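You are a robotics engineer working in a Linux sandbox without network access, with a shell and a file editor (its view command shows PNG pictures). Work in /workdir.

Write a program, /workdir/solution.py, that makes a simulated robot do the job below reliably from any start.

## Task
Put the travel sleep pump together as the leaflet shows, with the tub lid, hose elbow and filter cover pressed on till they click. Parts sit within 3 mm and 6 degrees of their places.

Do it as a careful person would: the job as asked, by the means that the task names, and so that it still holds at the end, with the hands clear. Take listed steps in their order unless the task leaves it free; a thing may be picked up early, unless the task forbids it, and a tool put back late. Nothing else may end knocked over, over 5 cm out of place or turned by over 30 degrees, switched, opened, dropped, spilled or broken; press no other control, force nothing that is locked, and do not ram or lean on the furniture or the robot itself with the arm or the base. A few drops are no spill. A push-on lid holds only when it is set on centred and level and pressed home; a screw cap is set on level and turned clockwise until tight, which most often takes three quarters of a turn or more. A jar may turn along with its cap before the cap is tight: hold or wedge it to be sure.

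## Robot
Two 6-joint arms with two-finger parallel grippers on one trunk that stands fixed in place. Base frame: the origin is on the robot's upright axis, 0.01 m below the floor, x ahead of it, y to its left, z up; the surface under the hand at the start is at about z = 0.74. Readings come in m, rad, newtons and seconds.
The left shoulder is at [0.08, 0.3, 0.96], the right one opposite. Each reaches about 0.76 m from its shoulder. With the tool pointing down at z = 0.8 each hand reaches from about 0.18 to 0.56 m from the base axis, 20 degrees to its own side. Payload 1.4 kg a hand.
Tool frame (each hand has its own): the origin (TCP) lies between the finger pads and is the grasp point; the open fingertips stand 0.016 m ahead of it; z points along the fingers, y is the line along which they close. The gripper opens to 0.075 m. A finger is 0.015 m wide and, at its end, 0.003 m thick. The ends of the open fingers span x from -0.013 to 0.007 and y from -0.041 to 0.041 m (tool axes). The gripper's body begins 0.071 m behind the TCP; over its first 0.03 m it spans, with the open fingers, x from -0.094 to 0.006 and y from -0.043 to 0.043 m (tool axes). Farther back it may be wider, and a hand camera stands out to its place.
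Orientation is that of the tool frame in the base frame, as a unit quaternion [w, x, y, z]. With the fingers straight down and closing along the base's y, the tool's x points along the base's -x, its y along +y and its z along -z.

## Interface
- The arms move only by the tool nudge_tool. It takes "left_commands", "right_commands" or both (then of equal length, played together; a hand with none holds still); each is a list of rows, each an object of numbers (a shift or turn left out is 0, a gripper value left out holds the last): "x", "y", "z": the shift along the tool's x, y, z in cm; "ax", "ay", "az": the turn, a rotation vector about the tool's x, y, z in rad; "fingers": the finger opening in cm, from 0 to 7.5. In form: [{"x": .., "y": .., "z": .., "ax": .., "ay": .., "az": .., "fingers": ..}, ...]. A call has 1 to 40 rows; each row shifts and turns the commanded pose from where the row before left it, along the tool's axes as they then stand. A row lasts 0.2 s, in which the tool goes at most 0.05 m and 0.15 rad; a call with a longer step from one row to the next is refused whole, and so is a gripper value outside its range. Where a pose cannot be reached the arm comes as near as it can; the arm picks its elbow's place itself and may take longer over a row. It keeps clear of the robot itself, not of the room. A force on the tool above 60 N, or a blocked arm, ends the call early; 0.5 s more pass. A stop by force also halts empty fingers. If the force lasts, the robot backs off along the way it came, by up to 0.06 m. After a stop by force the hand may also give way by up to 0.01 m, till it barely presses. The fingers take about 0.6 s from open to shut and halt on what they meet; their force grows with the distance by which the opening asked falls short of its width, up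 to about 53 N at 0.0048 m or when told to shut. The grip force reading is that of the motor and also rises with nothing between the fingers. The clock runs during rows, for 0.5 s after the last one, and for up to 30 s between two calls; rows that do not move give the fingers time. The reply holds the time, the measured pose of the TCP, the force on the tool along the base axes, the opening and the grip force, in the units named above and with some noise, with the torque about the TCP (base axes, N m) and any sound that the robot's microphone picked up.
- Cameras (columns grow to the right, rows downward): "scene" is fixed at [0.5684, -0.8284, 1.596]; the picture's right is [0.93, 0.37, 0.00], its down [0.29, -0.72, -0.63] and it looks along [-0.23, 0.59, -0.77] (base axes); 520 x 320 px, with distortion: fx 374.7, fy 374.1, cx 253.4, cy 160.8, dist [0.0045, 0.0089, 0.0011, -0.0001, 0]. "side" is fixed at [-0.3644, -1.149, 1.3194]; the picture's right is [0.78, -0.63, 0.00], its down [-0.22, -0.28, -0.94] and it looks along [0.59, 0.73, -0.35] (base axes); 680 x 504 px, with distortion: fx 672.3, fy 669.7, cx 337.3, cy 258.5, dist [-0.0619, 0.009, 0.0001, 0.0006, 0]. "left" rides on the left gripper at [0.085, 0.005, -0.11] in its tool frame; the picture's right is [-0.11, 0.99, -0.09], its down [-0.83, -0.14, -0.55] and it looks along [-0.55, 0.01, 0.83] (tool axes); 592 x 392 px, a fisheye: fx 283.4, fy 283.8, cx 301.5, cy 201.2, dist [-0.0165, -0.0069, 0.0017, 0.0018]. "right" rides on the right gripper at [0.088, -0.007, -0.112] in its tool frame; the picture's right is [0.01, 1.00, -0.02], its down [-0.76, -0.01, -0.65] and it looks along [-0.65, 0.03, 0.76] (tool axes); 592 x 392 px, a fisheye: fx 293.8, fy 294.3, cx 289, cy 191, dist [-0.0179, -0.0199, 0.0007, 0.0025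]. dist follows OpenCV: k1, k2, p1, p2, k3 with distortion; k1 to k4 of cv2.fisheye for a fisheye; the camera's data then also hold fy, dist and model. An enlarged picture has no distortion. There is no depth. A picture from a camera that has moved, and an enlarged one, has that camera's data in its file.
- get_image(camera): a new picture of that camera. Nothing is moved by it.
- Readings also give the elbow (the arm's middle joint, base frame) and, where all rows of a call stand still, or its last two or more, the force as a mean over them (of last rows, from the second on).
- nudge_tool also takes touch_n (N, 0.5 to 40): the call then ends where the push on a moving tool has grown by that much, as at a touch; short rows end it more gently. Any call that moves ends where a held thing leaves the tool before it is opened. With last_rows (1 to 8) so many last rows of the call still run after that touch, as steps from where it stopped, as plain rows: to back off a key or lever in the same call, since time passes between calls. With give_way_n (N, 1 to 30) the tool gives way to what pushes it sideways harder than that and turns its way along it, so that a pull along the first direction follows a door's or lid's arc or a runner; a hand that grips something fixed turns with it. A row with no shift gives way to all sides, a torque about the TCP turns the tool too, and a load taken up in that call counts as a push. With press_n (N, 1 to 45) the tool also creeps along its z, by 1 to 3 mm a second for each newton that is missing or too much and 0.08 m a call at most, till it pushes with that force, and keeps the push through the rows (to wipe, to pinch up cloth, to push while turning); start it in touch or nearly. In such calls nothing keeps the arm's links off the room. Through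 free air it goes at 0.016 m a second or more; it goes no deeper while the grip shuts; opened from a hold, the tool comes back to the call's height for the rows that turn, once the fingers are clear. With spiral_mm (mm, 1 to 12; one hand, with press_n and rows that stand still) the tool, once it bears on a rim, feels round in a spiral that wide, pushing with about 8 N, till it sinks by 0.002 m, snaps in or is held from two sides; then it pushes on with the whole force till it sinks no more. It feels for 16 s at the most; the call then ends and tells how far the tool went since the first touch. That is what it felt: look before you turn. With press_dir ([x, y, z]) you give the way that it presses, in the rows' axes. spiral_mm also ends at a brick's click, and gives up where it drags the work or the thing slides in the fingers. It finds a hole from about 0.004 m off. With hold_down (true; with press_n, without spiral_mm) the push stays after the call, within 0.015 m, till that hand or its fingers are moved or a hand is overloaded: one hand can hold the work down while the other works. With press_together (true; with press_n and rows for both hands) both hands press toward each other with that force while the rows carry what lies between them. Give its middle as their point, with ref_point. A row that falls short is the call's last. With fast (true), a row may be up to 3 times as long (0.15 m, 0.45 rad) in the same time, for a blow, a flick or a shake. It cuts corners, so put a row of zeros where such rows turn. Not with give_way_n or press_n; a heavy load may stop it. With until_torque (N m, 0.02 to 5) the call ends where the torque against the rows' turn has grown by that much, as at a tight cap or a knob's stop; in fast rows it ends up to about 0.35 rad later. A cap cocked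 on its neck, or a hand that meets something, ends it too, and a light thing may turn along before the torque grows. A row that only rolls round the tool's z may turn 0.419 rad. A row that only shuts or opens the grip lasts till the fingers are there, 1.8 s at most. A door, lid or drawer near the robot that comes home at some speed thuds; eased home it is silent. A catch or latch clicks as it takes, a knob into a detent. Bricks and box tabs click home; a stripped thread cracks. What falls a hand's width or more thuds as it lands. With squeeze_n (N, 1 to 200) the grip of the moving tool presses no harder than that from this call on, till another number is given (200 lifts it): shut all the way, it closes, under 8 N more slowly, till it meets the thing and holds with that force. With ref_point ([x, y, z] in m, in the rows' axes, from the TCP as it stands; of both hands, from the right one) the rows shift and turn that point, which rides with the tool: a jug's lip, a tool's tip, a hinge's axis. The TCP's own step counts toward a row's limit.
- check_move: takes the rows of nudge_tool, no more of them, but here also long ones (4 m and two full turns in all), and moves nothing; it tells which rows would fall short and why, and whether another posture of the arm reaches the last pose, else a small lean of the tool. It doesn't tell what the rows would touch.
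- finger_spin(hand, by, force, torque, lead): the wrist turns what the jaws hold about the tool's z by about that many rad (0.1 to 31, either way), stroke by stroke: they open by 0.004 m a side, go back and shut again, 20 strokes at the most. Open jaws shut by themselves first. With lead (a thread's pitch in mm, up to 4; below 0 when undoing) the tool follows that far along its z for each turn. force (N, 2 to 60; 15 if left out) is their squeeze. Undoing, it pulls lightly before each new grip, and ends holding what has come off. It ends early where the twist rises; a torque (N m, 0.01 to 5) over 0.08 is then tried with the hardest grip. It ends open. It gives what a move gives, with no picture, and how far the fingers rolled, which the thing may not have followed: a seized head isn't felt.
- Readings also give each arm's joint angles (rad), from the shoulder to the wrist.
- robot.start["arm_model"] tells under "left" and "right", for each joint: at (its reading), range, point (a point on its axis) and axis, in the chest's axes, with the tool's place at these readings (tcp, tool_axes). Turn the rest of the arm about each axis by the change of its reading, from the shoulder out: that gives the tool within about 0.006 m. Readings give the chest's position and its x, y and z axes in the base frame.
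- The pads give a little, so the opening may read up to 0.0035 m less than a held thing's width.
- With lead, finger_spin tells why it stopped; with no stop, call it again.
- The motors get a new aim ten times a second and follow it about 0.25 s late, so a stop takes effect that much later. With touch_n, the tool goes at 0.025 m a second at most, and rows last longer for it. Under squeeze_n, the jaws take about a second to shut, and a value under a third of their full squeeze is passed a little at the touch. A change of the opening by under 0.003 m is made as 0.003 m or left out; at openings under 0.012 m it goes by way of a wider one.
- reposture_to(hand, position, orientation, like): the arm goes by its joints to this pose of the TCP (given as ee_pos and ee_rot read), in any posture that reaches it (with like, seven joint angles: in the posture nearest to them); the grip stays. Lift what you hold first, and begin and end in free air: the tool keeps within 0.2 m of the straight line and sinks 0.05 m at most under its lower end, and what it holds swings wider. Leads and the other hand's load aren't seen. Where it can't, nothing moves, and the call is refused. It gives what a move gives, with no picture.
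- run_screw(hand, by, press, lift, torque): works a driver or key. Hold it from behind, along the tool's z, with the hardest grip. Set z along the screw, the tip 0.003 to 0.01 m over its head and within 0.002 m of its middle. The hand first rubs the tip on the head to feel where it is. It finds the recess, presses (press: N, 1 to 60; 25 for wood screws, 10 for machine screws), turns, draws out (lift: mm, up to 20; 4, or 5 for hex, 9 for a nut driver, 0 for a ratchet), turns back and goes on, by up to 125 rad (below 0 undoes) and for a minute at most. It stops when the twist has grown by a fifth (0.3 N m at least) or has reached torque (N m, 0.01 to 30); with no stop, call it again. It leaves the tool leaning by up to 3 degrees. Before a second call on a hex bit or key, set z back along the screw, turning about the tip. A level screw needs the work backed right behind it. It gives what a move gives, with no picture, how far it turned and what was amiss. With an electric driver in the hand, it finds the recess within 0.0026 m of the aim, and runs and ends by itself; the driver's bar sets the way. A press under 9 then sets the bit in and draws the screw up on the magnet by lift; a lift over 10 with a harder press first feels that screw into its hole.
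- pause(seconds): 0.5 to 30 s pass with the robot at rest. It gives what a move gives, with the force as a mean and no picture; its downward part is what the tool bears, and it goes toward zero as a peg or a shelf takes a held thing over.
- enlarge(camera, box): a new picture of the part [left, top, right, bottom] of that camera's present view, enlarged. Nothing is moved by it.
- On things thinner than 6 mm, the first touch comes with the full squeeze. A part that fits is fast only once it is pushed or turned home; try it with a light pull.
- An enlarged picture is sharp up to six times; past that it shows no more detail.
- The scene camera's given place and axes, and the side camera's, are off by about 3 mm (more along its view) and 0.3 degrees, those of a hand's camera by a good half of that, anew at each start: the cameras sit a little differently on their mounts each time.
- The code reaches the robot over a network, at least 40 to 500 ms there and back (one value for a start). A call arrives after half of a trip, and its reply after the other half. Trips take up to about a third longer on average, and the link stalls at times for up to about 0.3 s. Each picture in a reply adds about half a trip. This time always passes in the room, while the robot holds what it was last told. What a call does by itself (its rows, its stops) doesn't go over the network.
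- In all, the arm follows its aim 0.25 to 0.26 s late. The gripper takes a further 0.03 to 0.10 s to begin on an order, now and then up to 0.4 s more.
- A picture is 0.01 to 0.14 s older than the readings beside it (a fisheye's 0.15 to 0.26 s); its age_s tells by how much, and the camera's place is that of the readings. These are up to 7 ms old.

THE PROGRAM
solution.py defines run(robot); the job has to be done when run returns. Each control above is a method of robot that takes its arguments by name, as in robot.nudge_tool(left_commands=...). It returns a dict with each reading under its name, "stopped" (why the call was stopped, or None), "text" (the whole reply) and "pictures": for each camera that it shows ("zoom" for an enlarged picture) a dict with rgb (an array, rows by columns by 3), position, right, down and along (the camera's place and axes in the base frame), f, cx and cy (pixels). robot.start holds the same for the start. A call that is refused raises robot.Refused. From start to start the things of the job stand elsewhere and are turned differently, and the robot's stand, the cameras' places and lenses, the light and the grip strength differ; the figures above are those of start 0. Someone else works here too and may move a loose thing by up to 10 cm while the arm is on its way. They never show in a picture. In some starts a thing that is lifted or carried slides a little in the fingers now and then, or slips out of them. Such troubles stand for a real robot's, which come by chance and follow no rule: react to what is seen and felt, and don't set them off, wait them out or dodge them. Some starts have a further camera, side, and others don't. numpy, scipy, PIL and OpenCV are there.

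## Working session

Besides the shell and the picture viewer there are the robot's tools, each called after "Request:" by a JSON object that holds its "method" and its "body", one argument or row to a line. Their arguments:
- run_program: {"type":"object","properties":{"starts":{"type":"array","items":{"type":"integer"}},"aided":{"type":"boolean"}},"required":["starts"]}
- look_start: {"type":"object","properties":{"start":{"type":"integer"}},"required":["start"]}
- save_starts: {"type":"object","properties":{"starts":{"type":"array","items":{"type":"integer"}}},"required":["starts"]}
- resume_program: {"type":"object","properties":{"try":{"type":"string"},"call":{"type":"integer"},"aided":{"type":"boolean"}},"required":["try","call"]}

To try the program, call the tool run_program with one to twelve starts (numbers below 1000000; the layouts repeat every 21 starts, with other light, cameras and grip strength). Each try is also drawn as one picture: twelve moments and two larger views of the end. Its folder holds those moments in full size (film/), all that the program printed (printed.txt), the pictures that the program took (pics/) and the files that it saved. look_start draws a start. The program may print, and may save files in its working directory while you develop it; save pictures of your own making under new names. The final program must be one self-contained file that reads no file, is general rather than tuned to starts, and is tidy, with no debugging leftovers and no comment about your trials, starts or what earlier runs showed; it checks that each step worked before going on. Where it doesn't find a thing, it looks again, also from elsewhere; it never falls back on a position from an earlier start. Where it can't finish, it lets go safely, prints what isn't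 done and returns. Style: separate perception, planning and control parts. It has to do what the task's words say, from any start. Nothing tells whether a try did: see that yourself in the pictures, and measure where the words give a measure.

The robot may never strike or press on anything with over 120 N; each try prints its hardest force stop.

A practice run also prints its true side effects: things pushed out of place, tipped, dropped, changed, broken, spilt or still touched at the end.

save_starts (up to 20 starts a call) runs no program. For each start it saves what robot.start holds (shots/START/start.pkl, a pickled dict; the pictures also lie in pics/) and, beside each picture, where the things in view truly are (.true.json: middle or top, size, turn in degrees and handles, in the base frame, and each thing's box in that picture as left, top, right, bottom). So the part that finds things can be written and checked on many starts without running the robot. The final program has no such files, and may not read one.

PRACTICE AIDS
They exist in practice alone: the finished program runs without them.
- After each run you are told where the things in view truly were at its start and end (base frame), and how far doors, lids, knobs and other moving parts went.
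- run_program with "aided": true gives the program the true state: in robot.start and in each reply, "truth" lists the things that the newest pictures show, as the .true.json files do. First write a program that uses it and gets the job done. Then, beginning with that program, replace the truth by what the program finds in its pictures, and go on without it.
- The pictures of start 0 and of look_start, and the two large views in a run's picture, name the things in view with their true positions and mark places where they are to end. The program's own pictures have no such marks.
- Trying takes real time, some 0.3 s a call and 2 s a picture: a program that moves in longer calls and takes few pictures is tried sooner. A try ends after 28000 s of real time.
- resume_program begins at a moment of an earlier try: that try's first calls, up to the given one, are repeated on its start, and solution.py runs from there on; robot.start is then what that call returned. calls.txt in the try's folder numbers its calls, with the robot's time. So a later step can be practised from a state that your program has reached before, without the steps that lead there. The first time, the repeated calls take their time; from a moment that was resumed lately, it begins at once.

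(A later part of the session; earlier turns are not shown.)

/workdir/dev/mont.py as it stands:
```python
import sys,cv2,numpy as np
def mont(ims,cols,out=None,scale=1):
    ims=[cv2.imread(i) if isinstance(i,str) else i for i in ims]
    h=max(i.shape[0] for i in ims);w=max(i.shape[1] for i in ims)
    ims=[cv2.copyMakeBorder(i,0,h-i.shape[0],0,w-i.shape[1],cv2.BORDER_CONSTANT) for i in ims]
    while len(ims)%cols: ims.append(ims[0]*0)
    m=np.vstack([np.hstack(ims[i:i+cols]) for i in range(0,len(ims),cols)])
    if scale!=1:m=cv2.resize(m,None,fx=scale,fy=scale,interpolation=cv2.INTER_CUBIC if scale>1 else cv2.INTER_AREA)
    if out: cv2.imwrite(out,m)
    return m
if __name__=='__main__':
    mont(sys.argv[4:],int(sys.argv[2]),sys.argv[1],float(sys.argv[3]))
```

```bash
cd /workdir; mkdir -p src; cat > src/a_geometry.py <<'E'
import itertools
import math

import cv2
import numpy as np
from scipy import ndimage, optimize
from scipy.spatial.transform import Rotation

# ======================================================================================
# Geometry: poses are 4 x 4 matrices, lengths are metres.
# ======================================================================================

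MM = 0.001
DEG = math.pi / 180
UP = np.array([0.0, 0.0, 1.0])


def pose(position=(0, 0, 0), rotation=None):
    result = np.eye(4)
    result[:3, 3] = position
    if rotation is not None:
        result[:3, :3] = rotation
    return result


def turn(vector):
    """The rotation matrix of a rotation vector."""
    return cv2.Rodrigues(np.asarray(vector, float))[0]


def turn_vector(rotation):
    return Rotation.from_matrix(rotation).as_rotvec()


def level_pose(position, heading):
    return pose(position, turn([0, 0, heading]))


def heading_of(frame):
    return math.atan2(frame[1, 0], frame[0, 0])


def inverse(frame):
    rotation = frame[:3, :3].T
    return pose(-rotation @ frame[:3, 3], rotation)


def apply(frame, points):
    return np.asarray(points) @ frame[:3, :3].T + frame[:3, 3]


def shifted(frame, offset):
    """The pose moved by an offset given in the outer frame."""
    return pose(frame[:3, 3] + offset, frame[:3, :3])


def gap(first, second):
    """Distance and angle between two poses."""
    return (float(np.linalg.norm(first[:3, 3] - second[:3, 3])),
            float(np.linalg.norm(turn_vector(first[:3, :3].T @ second[:3, :3]))))


def blend(first, second, share):
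    rotation = first[:3, :3] @ turn(share * turn_vector(first[:3, :3].T @ second[:3, :3]))
    return pose(first[:3, 3] + share * (second[:3, 3] - first[:3, 3]), rotation)


def unit(vectors):
    vectors = np.asarray(vectors, float)
    return vectors / np.maximum(np.linalg.norm(vectors, axis=-1, keepdims=True), 1e-12)


def wrap(angle):
    return (angle + math.pi) % (2 * math.pi) - math.pi
E
cat > src/b_arm.py <<'E'
from a_geometry import *  # build: drop


class Kinematics:
    """Closed-form kinematics of one arm: a swivel, three pitch joints, a wrist swing and a roll.

    Postures are held as (swivel, shoulder, elbow, pitch, swing, roll). Swivel is the azimuth of
    the arm's plane, and swing and roll are zero with the tool square to that plane."""

    def __init__(self, model, chest):
        used = [0, 1, 3, 4, 5, 6]
        at, limits = np.array(model["at"])[used], np.array(model["range"])[used]
        points, axes = np.array(model["point"])[used] + chest, np.array(model["axis"])[used]
        tool = pose(np.array(model["tcp"]) + chest, np.array(model["tool_axes"]).T)
        outward = np.cross(axes[1], UP)
        wrist = points[5] + axes[5] * np.dot(points[4] - points[5], axes[5])
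        links = np.diff([points[1], points[2], points[3], wrist], axis=0)
        self.foot = np.array([*points[0, :2], points[1, 2]])
        self.shoulder_offset = np.dot(points[1] - points[0], outward)
        self.lengths = np.linalg.norm(links, axis=1)
        self.zeros = wrap(np.arctan2(links @ outward, links[:, 2]) - np.cumsum(at[1:4]))
        self.wrist = apply(inverse(tool), wrist)
        self.signs = np.sign([axes[0, 2], 1, 1, 1, np.dot(axes[4], np.cross(links[2], axes[1])),
                              np.dot(axes[5], tool[:3, 2])])
        self.origin = np.array([0, 0, 0, 0, math.pi / 2, 0])
        self.limits = np.sort((limits - self.origin[:, None]) * self.signs[:, None], axis=1)

    def posture(self, readings):
        return (np.delete(readings, 2) - self.origin) * self.signs

    def skeleton(self, postures):
        """Shoulder, elbow, pitch joint and wrist centre: (..., 4, 3)."""
        postures = np.asarray(postures)
        angles = np.cumsum(postures[..., 1:4], axis=-1) + self.zeros
        lead = np.zeros(angles.shape[:-1] + (1,))
        out = self.shoulder_offset + np.concatenate([lead, np.cumsum(self.lengths * np.sin(angles), -1)], -1)
        rise = np.concatenate([lead, np.cumsum(self.lengths * np.cos(angles), -1)], -1)
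        swivel = postures[..., :1]
        return self.foot + np.stack([out * np.cos(swivel), out * np.sin(swivel), rise], axis=-1)

    def forward(self, postures):
        postures = np.asarray(postures)
        flat = postures.reshape(-1, 6)
        lean = flat[:, 1:4].sum(axis=1) + self.zeros[2]
        rotation = (Rotation.from_euler("ZYX", np.stack([flat[:, 0], lean, -flat[:, 4]], axis=1))
                    * Rotation.from_rotvec(flat[:, 5:] * UP)).as_matrix()
        tools = np.tile(np.eye(4), (len(flat), 1, 1))
        tools[:, :3, :3] = rotation
        tools[:, :3, 3] = self.skeleton(flat)[:, 3] - rotation @ self.wrist
        return tools.reshape(postures.shape[:-1] + (4, 4))

    def solve(self, tools):
        """Postures for tool poses, and how far (rad) each stays from the nearest joint limit."""
        tools = np.asarray(tools)
        along, across = tools[..., :3, 2], tools[..., :3, 0]
        wrist = tools[..., :3, 3] + tools[..., :3, :3] @ self.wrist - self.foot
        swivel = np.arctan2(wrist[..., 1], wrist[..., 0])
        outward = np.stack([np.cos(swivel), np.sin(swivel), 0 * swivel], axis=-1)
        side = np.cross(UP, outward)
        swing = np.arcsin(np.clip((along * side).sum(-1), -1, 1))
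        lean = np.arctan2((along * outward).sum(-1), along[..., 2]) % (2 * math.pi)
        square = outward * np.cos(lean)[..., None] - UP * np.sin(lean)[..., None]
        roll = np.arctan2((np.cross(square, across) * along).sum(-1), (square * across).sum(-1))
        upper, fore, last = self.lengths
        out = np.hypot(wrist[..., 0], wrist[..., 1]) - self.shoulder_offset - last * np.sin(lean)
        rise = wrist[..., 2] - last * np.cos(lean)
        cosine = (out ** 2 + rise ** 2 - upper ** 2 - fore ** 2) / (2 * upper * fore)
        bend = np.arccos(np.clip(cosine, -1, 1))
        first = np.arctan2(out, rise) - np.arctan2(fore * np.sin(bend), upper + fore * np.cos(bend))
        sums = np.stack([first, first + bend, lean], axis=-1) - self.zeros
        pitches = np.diff(sums, axis=-1, prepend=0)
        postures = np.concatenate([swivel[..., None], pitches, swing[..., None], roll[..., None]], axis=-1)
        margin = np.minimum(postures - self.limits[:, 0], self.limits[:, 1] - postures).min(axis=-1)
        return postures, np.minimum(margin, np.where(cosine < 1, bend, 1 - cosine) - LEAST_BEND)


LEAST_BEND = 0.2
E
python3 - <<'E'
import sys,pickle; sys.path.insert(0,'src')
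from b_arm import *
np.set_printoptions(precision=4,suppress=True)
for s in (0,5,21):
    d=pickle.load(open(f'shots/{s}/start.pkl','rb'))
    for h in('left','right'):
        k=Kinematics(d['arm_model'][h],np.array(d['chest position']))
        q=k.posture(d[h+'_joint angles']); T=k.forward(q)
        w,x,y,z=d[h+'_ee_rot']; M=pose(d[h+'_ee_pos'],Rotation.from_quat([x,y,z,w]).as_matrix())
        print(k.lengths,k.zeros,k.wrist,k.signs,gap(T,M),k.solve(T)[0]-q)
q=np.random.uniform(k.limits[:,0],k.limits[:,1],(5,6))*.4+[0,.3,1,0.3,0,0]
print(k.solve(k.forward(q))[0]-q, k.limits)
# PoE check
m=d['arm_model']['left']; k=Kinematics(m,np.array(d['chest position']))
rd=np.array(m['at'])+[.3,.2,0,-.3,-.4,.5,.7]
T=np.eye(4)
for i in range(7):
    R=turn(np.array(m['axis'][i])*(rd[i]-m['at'][i])); p=np.array(m['point'][i]); T=T@pose(p-R@p,R)
for A in (np.array(m['tool_axes']),np.array(m['tool_axes']).T):
  print(gap(shifted(T@pose(m['tcp'],A),d['chest position']),k.forward(k.posture(rd))))
E
```

```text
[0.264  0.2522 0.0739] [ 0.     -0.2401  0.0002] [-0.044   0.     -0.1663] [-1.  1.  1.  1.  1. -1.] (0.0003576098256324286, 0.0016588865824530197) [-0. -0.  0. -0.  0. -0.]
[0.264  0.2522 0.074 ] [ 0.     -0.2403  0.    ] [-0.044   0.     -0.1663] [ 1.  1.  1.  1. -1.  1.] (0.0002822553288845686, 0.0012952765897212032) [-0. -0. -0. -0. -0. -0.]
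[0.264  0.2522 0.0739] [ 0.0003 -0.2401  0.0012] [-0.044  -0.     -0.1664] [-1.  1.  1.  1.  1. -1.] (0.00030366046211481996, 0.0010517533464244363) [-0. -0.  0.  0.  0. -0.]
[0.264  0.2523 0.074 ] [-0.0001 -0.2399  0.0005] [-0.044   0.     -0.1663] [ 1.  1.  1.  1. -1.  1.] (0.0002536341437288373, 0.0009387900204494759) [-0. -0.  0.  0.  0.  0.]
[0.264  0.2523 0.074 ] [-0.0002 -0.24   -0.0002] [-0.0441 -0.0001 -0.1663] [-1.  1.  1.  1.  1. -1.] (0.0003096397751053831, 0.00129400030055683) [ 0.  0.  0. -0.  0. -0.]
[0.264  0.2523 0.0741] [ 0.0001 -0.2402  0.0002] [-0.044  -0.     -0.1663] [ 1.  1.  1.  1. -1.  1.] (0.00045225196200150046, 0.0018864080721582366) [ 0. -0.  0.  0. -0.  0.]
[[ 0. -0.  0. -0. -0.  0.]
 [ 0.  0. -0. -0.  0.  0.]
 [-0. -0.  0. -0.  0. -0.]
 [-0. -0.  0.  0.  0.  0.]
 [ 0. -0.  0.  0.  0. -0.]] [[-2.5831  3.0194]
 [-1.5359  2.0595]
 [ 0.0349  3.0543]
 [-1.5359  1.5359]
 [-1.5359  1.5359]
 [-2.0595  2.0595]]
(3.455008385749633e-05, 0.01106304224128171)
(3.455008385749633e-05, 0.0001671661744653558)
```

```bash
cd /workdir; cat > src/c_camera.py <<'E'
from b_arm import *  # build: drop


class Picture:
    """An image together with the camera that took it."""

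    def __init__(self, data):
        axes = np.column_stack([data["right"], data["down"], data["along"]])
        self.pose = pose(data["position"], Rotation.from_matrix(axes).as_matrix())
        self.rgb = np.ascontiguousarray(data["rgb"])
        self.size = np.array(self.rgb.shape[1::-1])
        self.focal = np.array([data["f"], data.get("fy", data["f"])])
        self.centre = np.array([data["cx"], data["cy"]])
        self.lens = data.get("model")
        self.distortion = np.array(data.get("dist", ()), float)

    def pixels(self, local):
        """Where points, given in the camera's own frame, show."""
        flat = local[..., :2] / np.maximum(local[..., 2:], 1e-4)
        if self.lens == "fisheye":
            radius = np.maximum(np.linalg.norm(flat, axis=-1, keepdims=True), 1e-9)
            angle = np.arctan(radius)
            flat = flat * angle * np.polyval([*self.distortion[::-1], 1], angle ** 2) / radius
        elif len(self.distortion):
            square = np.minimum((flat ** 2).sum(axis=-1, keepdims=True), 1.5)
            flat = flat * np.polyval([*self.distortion[1::-1], 1], square)
        return flat * self.focal + self.centre

    def project(self, points):
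        return self.pixels(apply(inverse(self.pose), points))
E
cat > dev/rig.py <<'E'
import sys,pickle,time
sys.path.insert(0,'/workdir/src')
from c_camera import *
np.set_printoptions(precision=4,suppress=True,linewidth=200)
def rd(r,h):
    w,x,y,z=r[h+'_ee_rot']; return pose(r[h+'_ee_pos'],Rotation.from_quat([x,y,z,w]).as_matrix())
class Rig:
    def __init__(s,robot):
        s.robot=robot; s.r=robot.start; st=robot.start
        s.k={h:Kinematics(st['arm_model'][h],np.array(st['chest position'])) for h in('left','right')}
        s.cmd={h:rd(st,h) for h in s.k}
        s.cam={c:Picture(p) for c,p in st['pictures'].items()}
        s.mount={h:inverse(rd(st,h))@s.cam[h].pose for h in s.k}
        s.log=[]
        s.truth={t['name']:t for t in st.get('truth',[])}
    def tool(s,h): return rd(s.r,h)
    def rows(s,h,poses):
        rows=[];c=s.cmd[h]
        for p in poses:
            d=inverse(c)@p; rv=turn_vector(d[:3,:3])
            rows.append(dict(zip(('x','y','z','ax','ay','az'),map(float,[*d[:3,3]*100,*rv])))); c=p
        return rows
    def play(s,h,poses,**k):
        for i in range(0,len(poses),40):
            s.r=s.robot.nudge_tool(**{h+'_commands':s.rows(h,poses[i:i+40])},**k); s.cmd[h]=poses[i:i+40][-1]
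            if s.r['stopped']: print('STOP',s.r['stopped']); s.cmd[h]=s.tool(h); break
    def line(s,h,T,step=0.02,still=0,**k):
        d,a=gap(s.cmd[h],T); n=int(max(d/step,a/0.1))+1
        s.play(h,[blend(s.cmd[h],T,(i+1)/n) for i in range(n)]+[T]*still,**k)
    def go(s,h,T,still=2):
        k=s.k[h]; a=k.solve(s.cmd[h])[0]; b,m=k.solve(T); assert m>0,m
        n=1
        while True:
            P=list(k.forward(np.linspace(a,b,n+1)))
            g=np.array([gap(P[i],P[i+1]) for i in range(n)]).max(0)
            if g[0]<0.045 and g[1]<0.14: break
            n+=1
        s.play(h,P[1:]+[T]*still)
    def grip(s,h,w,**k):
        s.r=s.robot.nudge_tool(**{h+'_commands':[{'fingers':w*100},{},{}]},**k)
    def zoom(s,c,centre,rad,tag=None):
        cam=s.cam[c]
        if c in s.k: cam.pose=s.tool(c)@s.mount[c]
        d=unit(np.array(centre)-cam.pose[:3,3]); a=unit(np.cross(cam.pose[:3,1],d)); b=np.cross(d,a)
        px=cam.project(np.array(centre)+rad*np.array([a,-a,b,-b]))
        box=[*np.clip(px.min(0),0,cam.size),*np.clip(px.max(0),0,cam.size)]
        try: r=s.robot.enlarge(camera=c,box=[float(v) for v in box])
        except s.robot.Refused as e: print('refused',e); return
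        p=r['pictures']['zoom']
        s.log.append(dict(tag=tag,cam=c,pic=p,tool={h:s.tool(h) for h in s.k},open={h:s.r[h+'_opening'] for h in s.k},truth=r.get('truth')))
        for t in r.get('truth') or []: s.truth[t['name']]=t
        return p
    def save(s,n='log.pkl'): pickle.dump(s.log,open(n,'wb'))
    def viewposes(s,h,target,dist,n,zmin,seed=0):
        rng=np.random.default_rng(seed); k=s.k[h]; m=s.mount[h]
        N=4000
        R=(Rotation.from_rotvec(rng.normal(0,.45,(N,3))*[1,1,0])*Rotation.from_rotvec(rng.uniform(-3,3,(N,1))*UP)).as_matrix()@np.diag([-1,1,-1.])
        loc=apply(m,unit([0,-0.32,1])*dist)
        T=np.tile(np.eye(4),(N,1,1));T[:,:3,:3]=R;T[:,:3,3]=target-R@loc
        pts=np.array([[0,.04,.016],[0,-.04,.016],[-.094,.05,-.07],[-.094,-.05,-.07],[.11,0,-.09]])
        W=np.einsum('nij,kj->nki',R,pts)+T[:,None,:3,3]
        ok=(k.solve(T)[1]>0.1)&(W[...,2].min(1)>zmin)&(W[...,0].min(1)>0.22)&(W[...,0].max(1)<0.6)
        T=T[ok]; d=unit(target-(T@m)[:,:3,3]); idx=[np.argmin(d[:,2])]
        while len(idx)<n: idx.append(np.argmin((d@d[idx].T).max(1)))
        T=T[idx]; return T[np.argsort(k.solve(T)[0][:,5])]
E
python3 - <<'E'
import sys; sys.path.insert(0,'/workdir/dev')
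from rig import *
A=[]
for s in range(40):
    d=pickle.load(open(f'shots/{s}/start.pkl','rb'))
    for h in('left','right'):
        p=Picture(d['pictures'][h]); m=inverse(rd(d,h))@p.pose
        A.append([*m[:3,3],*m[:3,2],*m[:3,0],p.focal[0],*p.size,*p.project(rd(d,h)[:3,3])])
    if 'side' not in d['pictures']: print('no side',s)
A=np.array(A);print(A.min(0));print(A.max(0));print(A.mean(0))
E
cat > solution.py <<'E'
import sys; sys.path.insert(0,'/workdir/dev')
from rig import *
def run(robot):
    g=Rig(robot); h='right'
    big=g.truth['tub lid']['centre'][1]<0
    names=['tub lid','water tub','baffle','tub seal','travel sleep pump'] if big else ['pleated filter','coarse filter','filter cover','hose elbow','travel sleep pump']
    for n in names:
        t=g.truth[n]; c=np.array(t['centre']); rad=np.linalg.norm(t['size'])/2*1.05
        pump=n.startswith('travel')
        for T in g.viewposes(h,c,0.28 if pump else 0.23,7,0.87 if pump else 0.84):
            mid=shifted(blend(g.cmd[h],T,0.5),[0,0,0.03])
            g.go(h,T)
            g.zoom(h,c,rad,n)
            if pump:
                P=level_pose(c,t['yaw']*DEG)
                g.zoom(h,apply(P,[-0.03,0.035,0.04]),0.036,'holder')
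                g.zoom(h,apply(P,[0.07,0,-0.01]),0.075,'bay')
    g.go(h,pose([0.3,-0.1,1.02],np.diag([-1,1,-1.])))
    for n in names:
        t=g.truth[n]; c=np.array(t['centre']); rad=np.linalg.norm(t['size'])/2*1.05
        for cam in('scene','side'): g.zoom(cam,c,rad,n)
    g.save()
E
```

```text
[  0.0748  -0.0121  -0.113   -0.6653  -0.1271   0.7379  -0.2113   0.9774  -0.1041 283.4    592.     392.     254.5378 144.1572]
[  0.0882   0.0128  -0.1065  -0.5409   0.1204   0.8394   0.2025   1.       0.1078 337.4    592.     392.     330.9547 231.2679]
[  0.0821   0.      -0.1099  -0.6125  -0.0014   0.7861  -0.0095   0.9924  -0.0056 308.425  592.     392.     296.2096 189.201 ]
```

Request:
{"method": "run_program", "body": {
  "starts": [0,19],
  "aided": true
}}

```text
start 0: the program ran to its end; ended at 112 s after 95 calls; force stops 0; side effects: none; picture: runs/006_start0/film.png
truly, at the start (base frame, m): travel sleep pump middle [0.428, -0.25, 0.788], turned -9.0 degrees; water tub middle [0.469, -0.509, 0.779], turned -32.0 degrees; baffle middle [0.397, -0.495, 0.774], turned 50.0 degrees; tub seal middle [0.3, -0.438, 0.759], turned -58.0 degrees; pleated filter middle [0.411, -0.012, 0.763], turned -159.0 degrees; coarse filter middle [0.42, -0.068, 0.763], turned 100.0 degrees; tub lid middle [0.353, -0.582, 0.776], turned -97.0 degrees; hose elbow middle [0.449, 0.039, 0.761], turned -45.0 degrees; filter cover middle [0.581, 0.037, 0.766], turned -10.0 degrees; parts board middle [0.325, -0.503, 0.751], turned -129.0 degrees
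truly, at the end (base frame, m): travel sleep pump middle [0.428, -0.25, 0.788], turned -9.0 degrees; water tub middle [0.469, -0.509, 0.779], turned -32.0 degrees; baffle middle [0.397, -0.495, 0.774], turned 50.0 degrees; tub seal middle [0.3, -0.438, 0.759], turned -58.0 degrees; pleated filter middle [0.411, -0.012, 0.763], turned -159.0 degrees; coarse filter middle [0.42, -0.068, 0.763], turned 100.0 degrees; tub lid middle [0.353, -0.582, 0.776], turned -97.0 degrees; hose elbow middle [0.449, 0.039, 0.761], turned -45.0 degrees; filter cover middle [0.581, 0.037, 0.766], turned -10.0 degrees; parts board middle [0.535, -0.005, 0.749], turned -113.0 degrees

start 19: the program crashed; ended at 0 s after 0 calls; force stops 0; side effects: none; picture: runs/006_start19/film.png
truly, at the start (base frame, m): travel sleep pump middle [0.527, -0.13, 0.765], turned 78.0 degrees; water tub middle [0.471, 0.074, 0.757], turned 93.0 degrees; baffle middle [0.646, 0.176, 0.753], turned -10.0 degrees; tub seal middle [0.49, 0.179, 0.741], turned 108.0 degrees; pleated filter middle [0.416, -0.429, 0.743], turned 123.0 degrees; coarse filter middle [0.57, -0.377, 0.743], turned -178.0 degrees; tub lid middle [0.645, 0.104, 0.754], turned -78.0 degrees; hose elbow middle [0.502, -0.345, 0.741], turned -37.0 degrees; filter cover middle [0.43, -0.324, 0.745], turned 10.0 degrees; parts board middle [0.519, -0.407, 0.73], turned -91.0 degrees
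truly, at the end (base frame, m): travel sleep pump middle [0.527, -0.13, 0.765], turned 78.0 degrees; water tub middle [0.471, 0.074, 0.757], turned 93.0 degrees; baffle middle [0.646, 0.176, 0.753], turned -10.0 degrees; tub seal middle [0.49, 0.179, 0.741], turned 108.0 degrees; pleated filter middle [0.416, -0.429, 0.743], turned 123.0 degrees; coarse filter middle [0.57, -0.377, 0.743], turned -178.0 degrees; tub lid middle [0.645, 0.104, 0.754], turned -78.0 degrees; hose elbow middle [0.502, -0.345, 0.741], turned -37.0 degrees; filter cover middle [0.43, -0.324, 0.745], turned 10.0 degrees; parts board middle [0.519, -0.407, 0.73], turned -91.0 degrees
Traceback (most recent call last):
  File "solution.py", line 10, in run
    for T in g.viewposes(h,c,0.28 if pump else 0.23,7,0.87 if pump else 0.84):
             ~~~~~~~~~~~^^^^^^^^^^^^^^^^^^^^^^^^^^^^^^^^^^^^^^^^^^^^^^^^^^^^^
  File "/workdir/dev/rig.py", line 63, in viewposes
    T=T[ok]; d=unit(target-(T@m)[:,:3,3]); idx=[np.argmin(d[:,2])]
                                                ~~~~~~~~~^^^^^^^^
ValueError: attempt to get argmin of an empty sequence
```

```bash
cd /workdir; sed -i 's/0.87 if pump else 0.84/g.truth["travel sleep pump"]["foot_top_z"][0]+(0.125 if pump else 0.075)/' solution.py
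python3 - <<'E'
import sys; sys.path.insert(0,'/workdir/dev')
from rig import *
from mont import mont
L=pickle.load(open('runs/006_start0/log.pkl','rb'))
def sel(tag,idx): 
    a=[l['pic']['rgb'][...,::-1] for l in L if l['tag']==tag]; return [a[i] for i in idx]
mont(sel('water tub',[0,1,2,3,4,5,6,7,8]),3,'view/a.png',0.8)
mont(sel('holder',[0,3,5])+sel('bay',[1,3,6])+sel('travel sleep pump',[2,7,8]),3,'view/b.png',0.8)
E
```

```text
(no output)
```

Request:
{"method": "run_program", "body": {
  "starts": [19],
  "aided": true
}}

```text
start 19: the program ran to its end; ended at 158 s after 95 calls; force stops 0; side effects: none; picture: runs/007_start19/film.png
truly, at the start (base frame, m): travel sleep pump middle [0.527, -0.13, 0.765], turned 78.0 degrees; water tub middle [0.471, 0.074, 0.757], turned 93.0 degrees; baffle middle [0.646, 0.176, 0.753], turned -10.0 degrees; tub seal middle [0.49, 0.179, 0.741], turned 108.0 degrees; pleated filter middle [0.416, -0.429, 0.743], turned 123.0 degrees; coarse filter middle [0.57, -0.377, 0.743], turned -178.0 degrees; tub lid middle [0.645, 0.104, 0.754], turned -78.0 degrees; hose elbow middle [0.502, -0.345, 0.741], turned -37.0 degrees; filter cover middle [0.43, -0.324, 0.745], turned 10.0 degrees; parts board middle [0.519, -0.407, 0.73], turned -91.0 degrees
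truly, at the end (base frame, m): travel sleep pump middle [0.527, -0.13, 0.765], turned 78.0 degrees; water tub middle [0.471, 0.074, 0.757], turned 93.0 degrees; baffle middle [0.646, 0.176, 0.753], turned -10.0 degrees; tub seal middle [0.49, 0.179, 0.741], turned 108.0 degrees; pleated filter middle [0.416, -0.429, 0.743], turned 123.0 degrees; coarse filter middle [0.57, -0.377, 0.743], turned -178.0 degrees; tub lid middle [0.645, 0.104, 0.754], turned -78.0 degrees; hose elbow middle [0.502, -0.345, 0.741], turned -37.0 degrees; filter cover middle [0.43, -0.324, 0.745], turned 10.0 degrees
```

View /workdir/view/a.png

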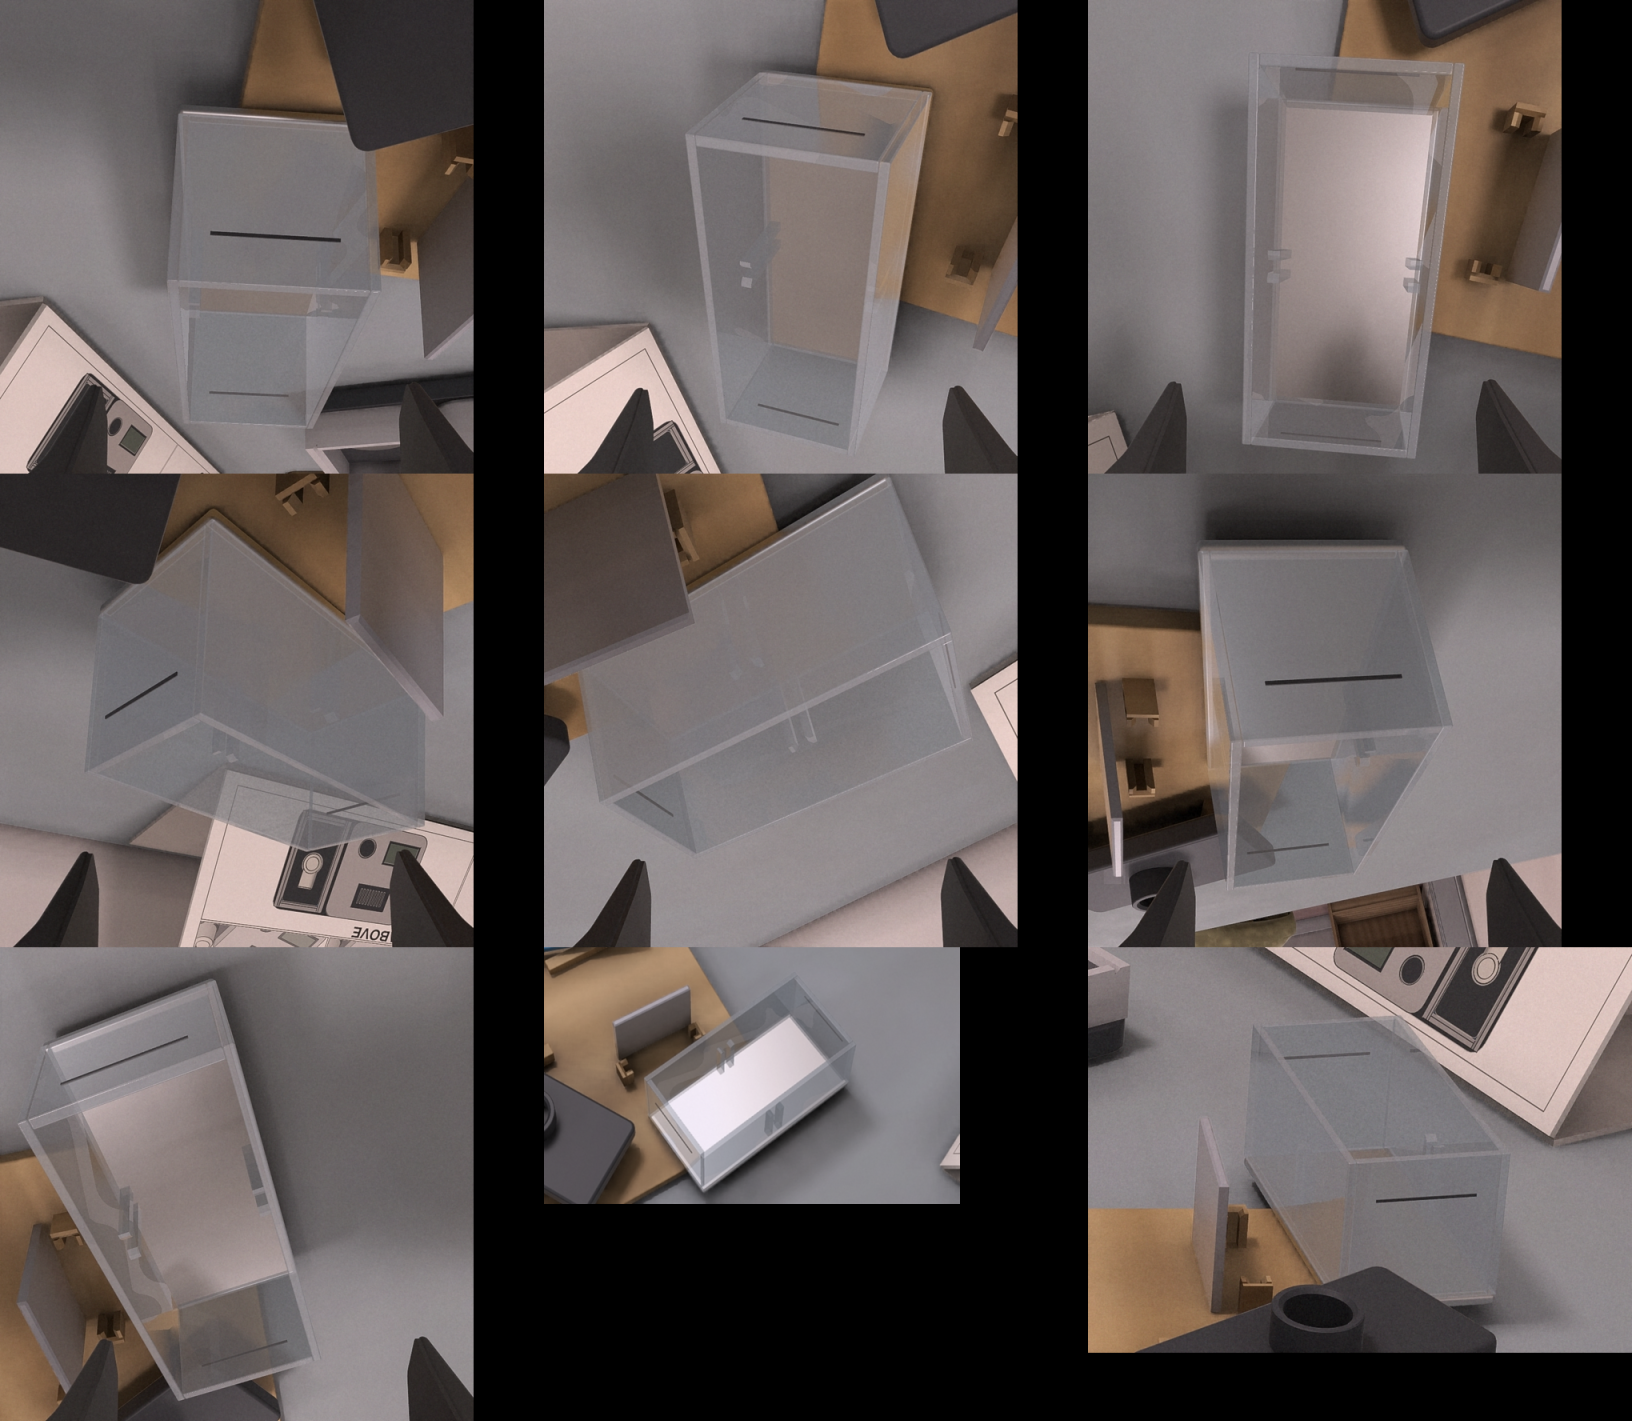

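View /workdir/view/b.png

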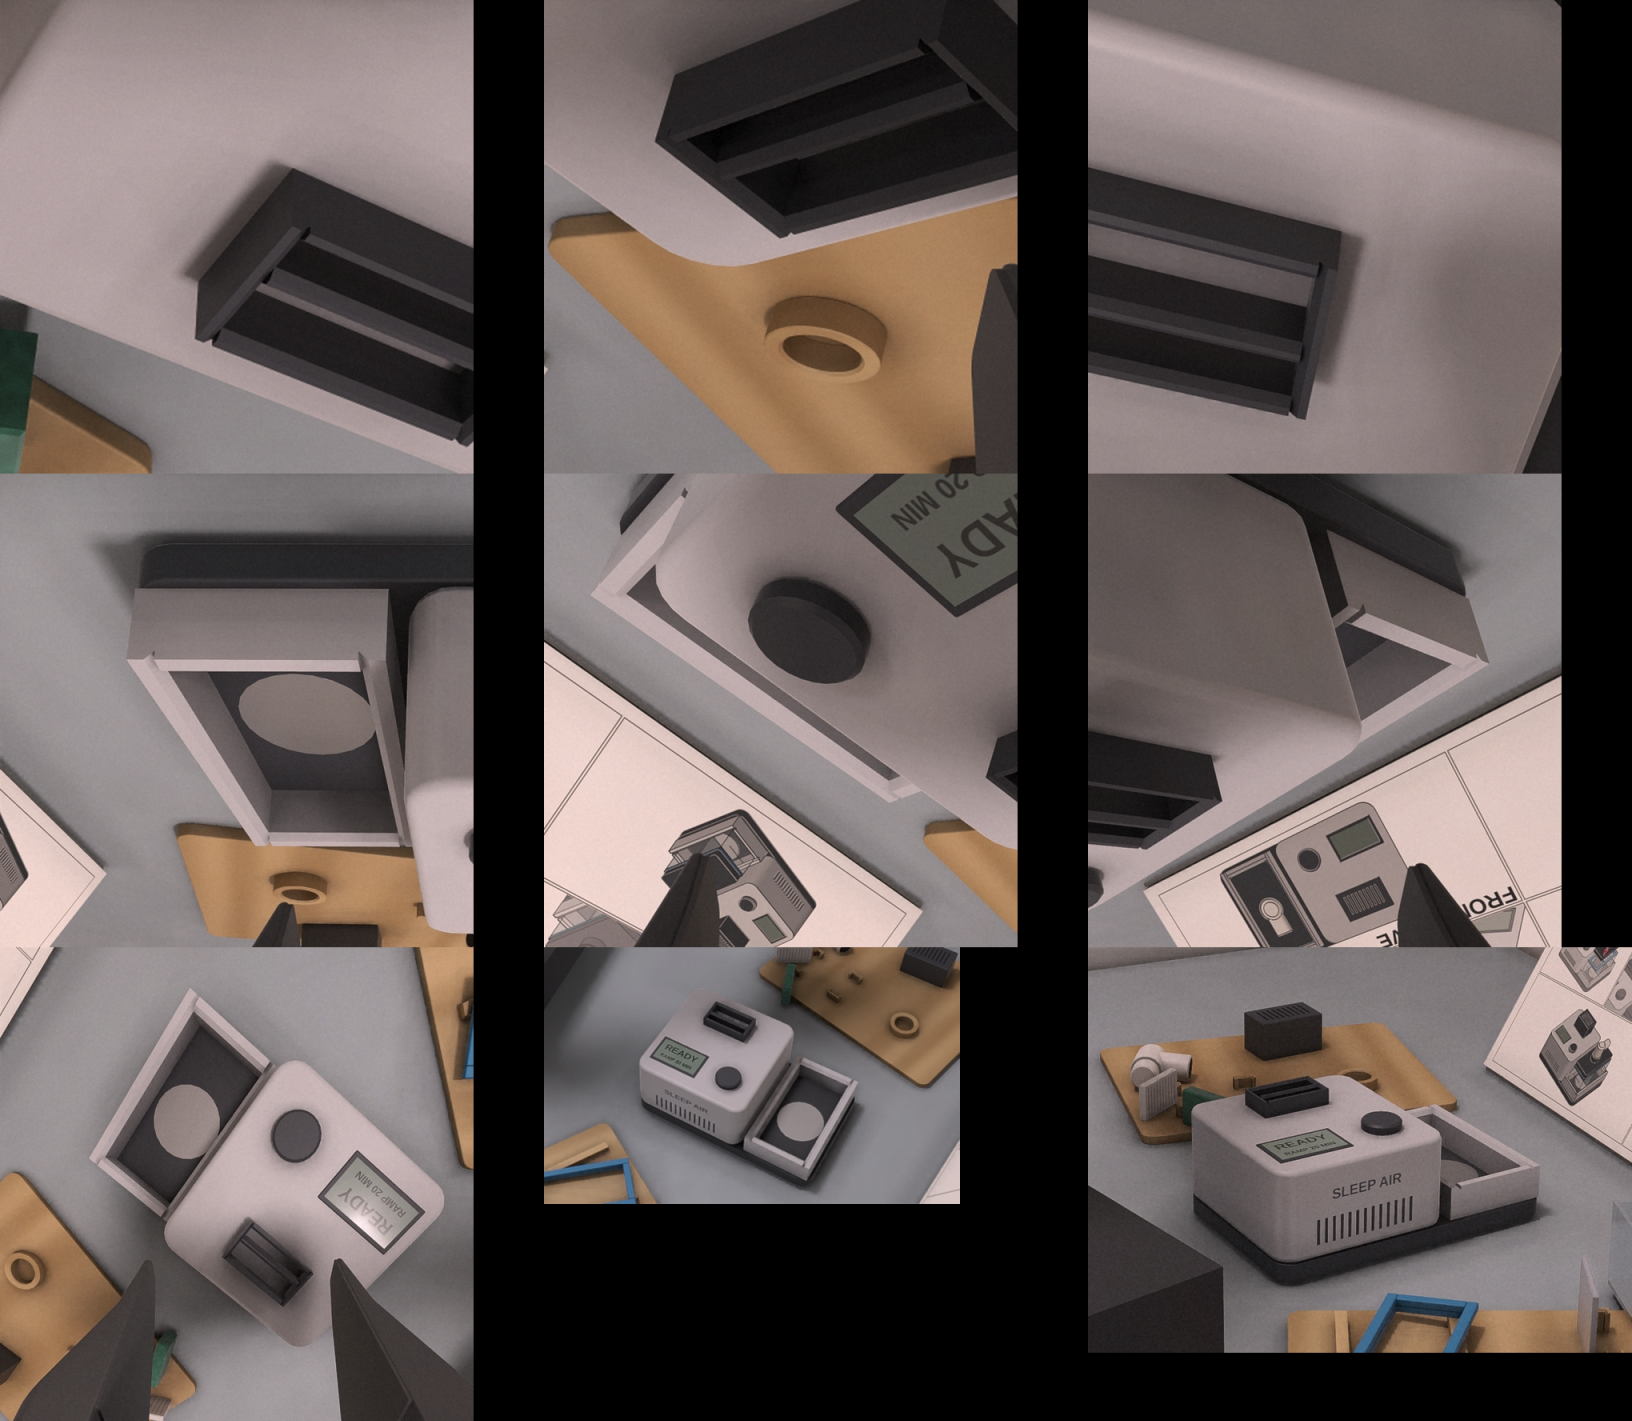

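```bash
cd /workdir; python3 - <<'E'
import sys; sys.path.insert(0,'/workdir/dev')
from rig import *
from mont import mont
L=pickle.load(open('runs/006_start0/log.pkl','rb'))+pickle.load(open('runs/007_start19/log.pkl','rb'))
def sel(tag,idx): 
    a=[l['pic']['rgb'][...,::-1] for l in L if l['tag']==tag]; return [(255*(a[i][:,max(0,(a[i].shape[1]-592)//2):][:,:592]/255.)**0.7).astype(np.uint8) for i in idx]
mont(sel('tub lid',[0,2,4,8])+sel('tub seal',[0,3,5,8])+sel('baffle',[1,3,5,7]),4,'view/a.png',0.65)
mont(sel('hose elbow',[0,1,2,3,4,5,6,8])+sel('filter cover',[1,3])+sel('pleated filter',[1,3,5])+sel('coarse filter',[1,3,5]),4,'view/b.png',0.62)
E
```

```text
(no output)
```

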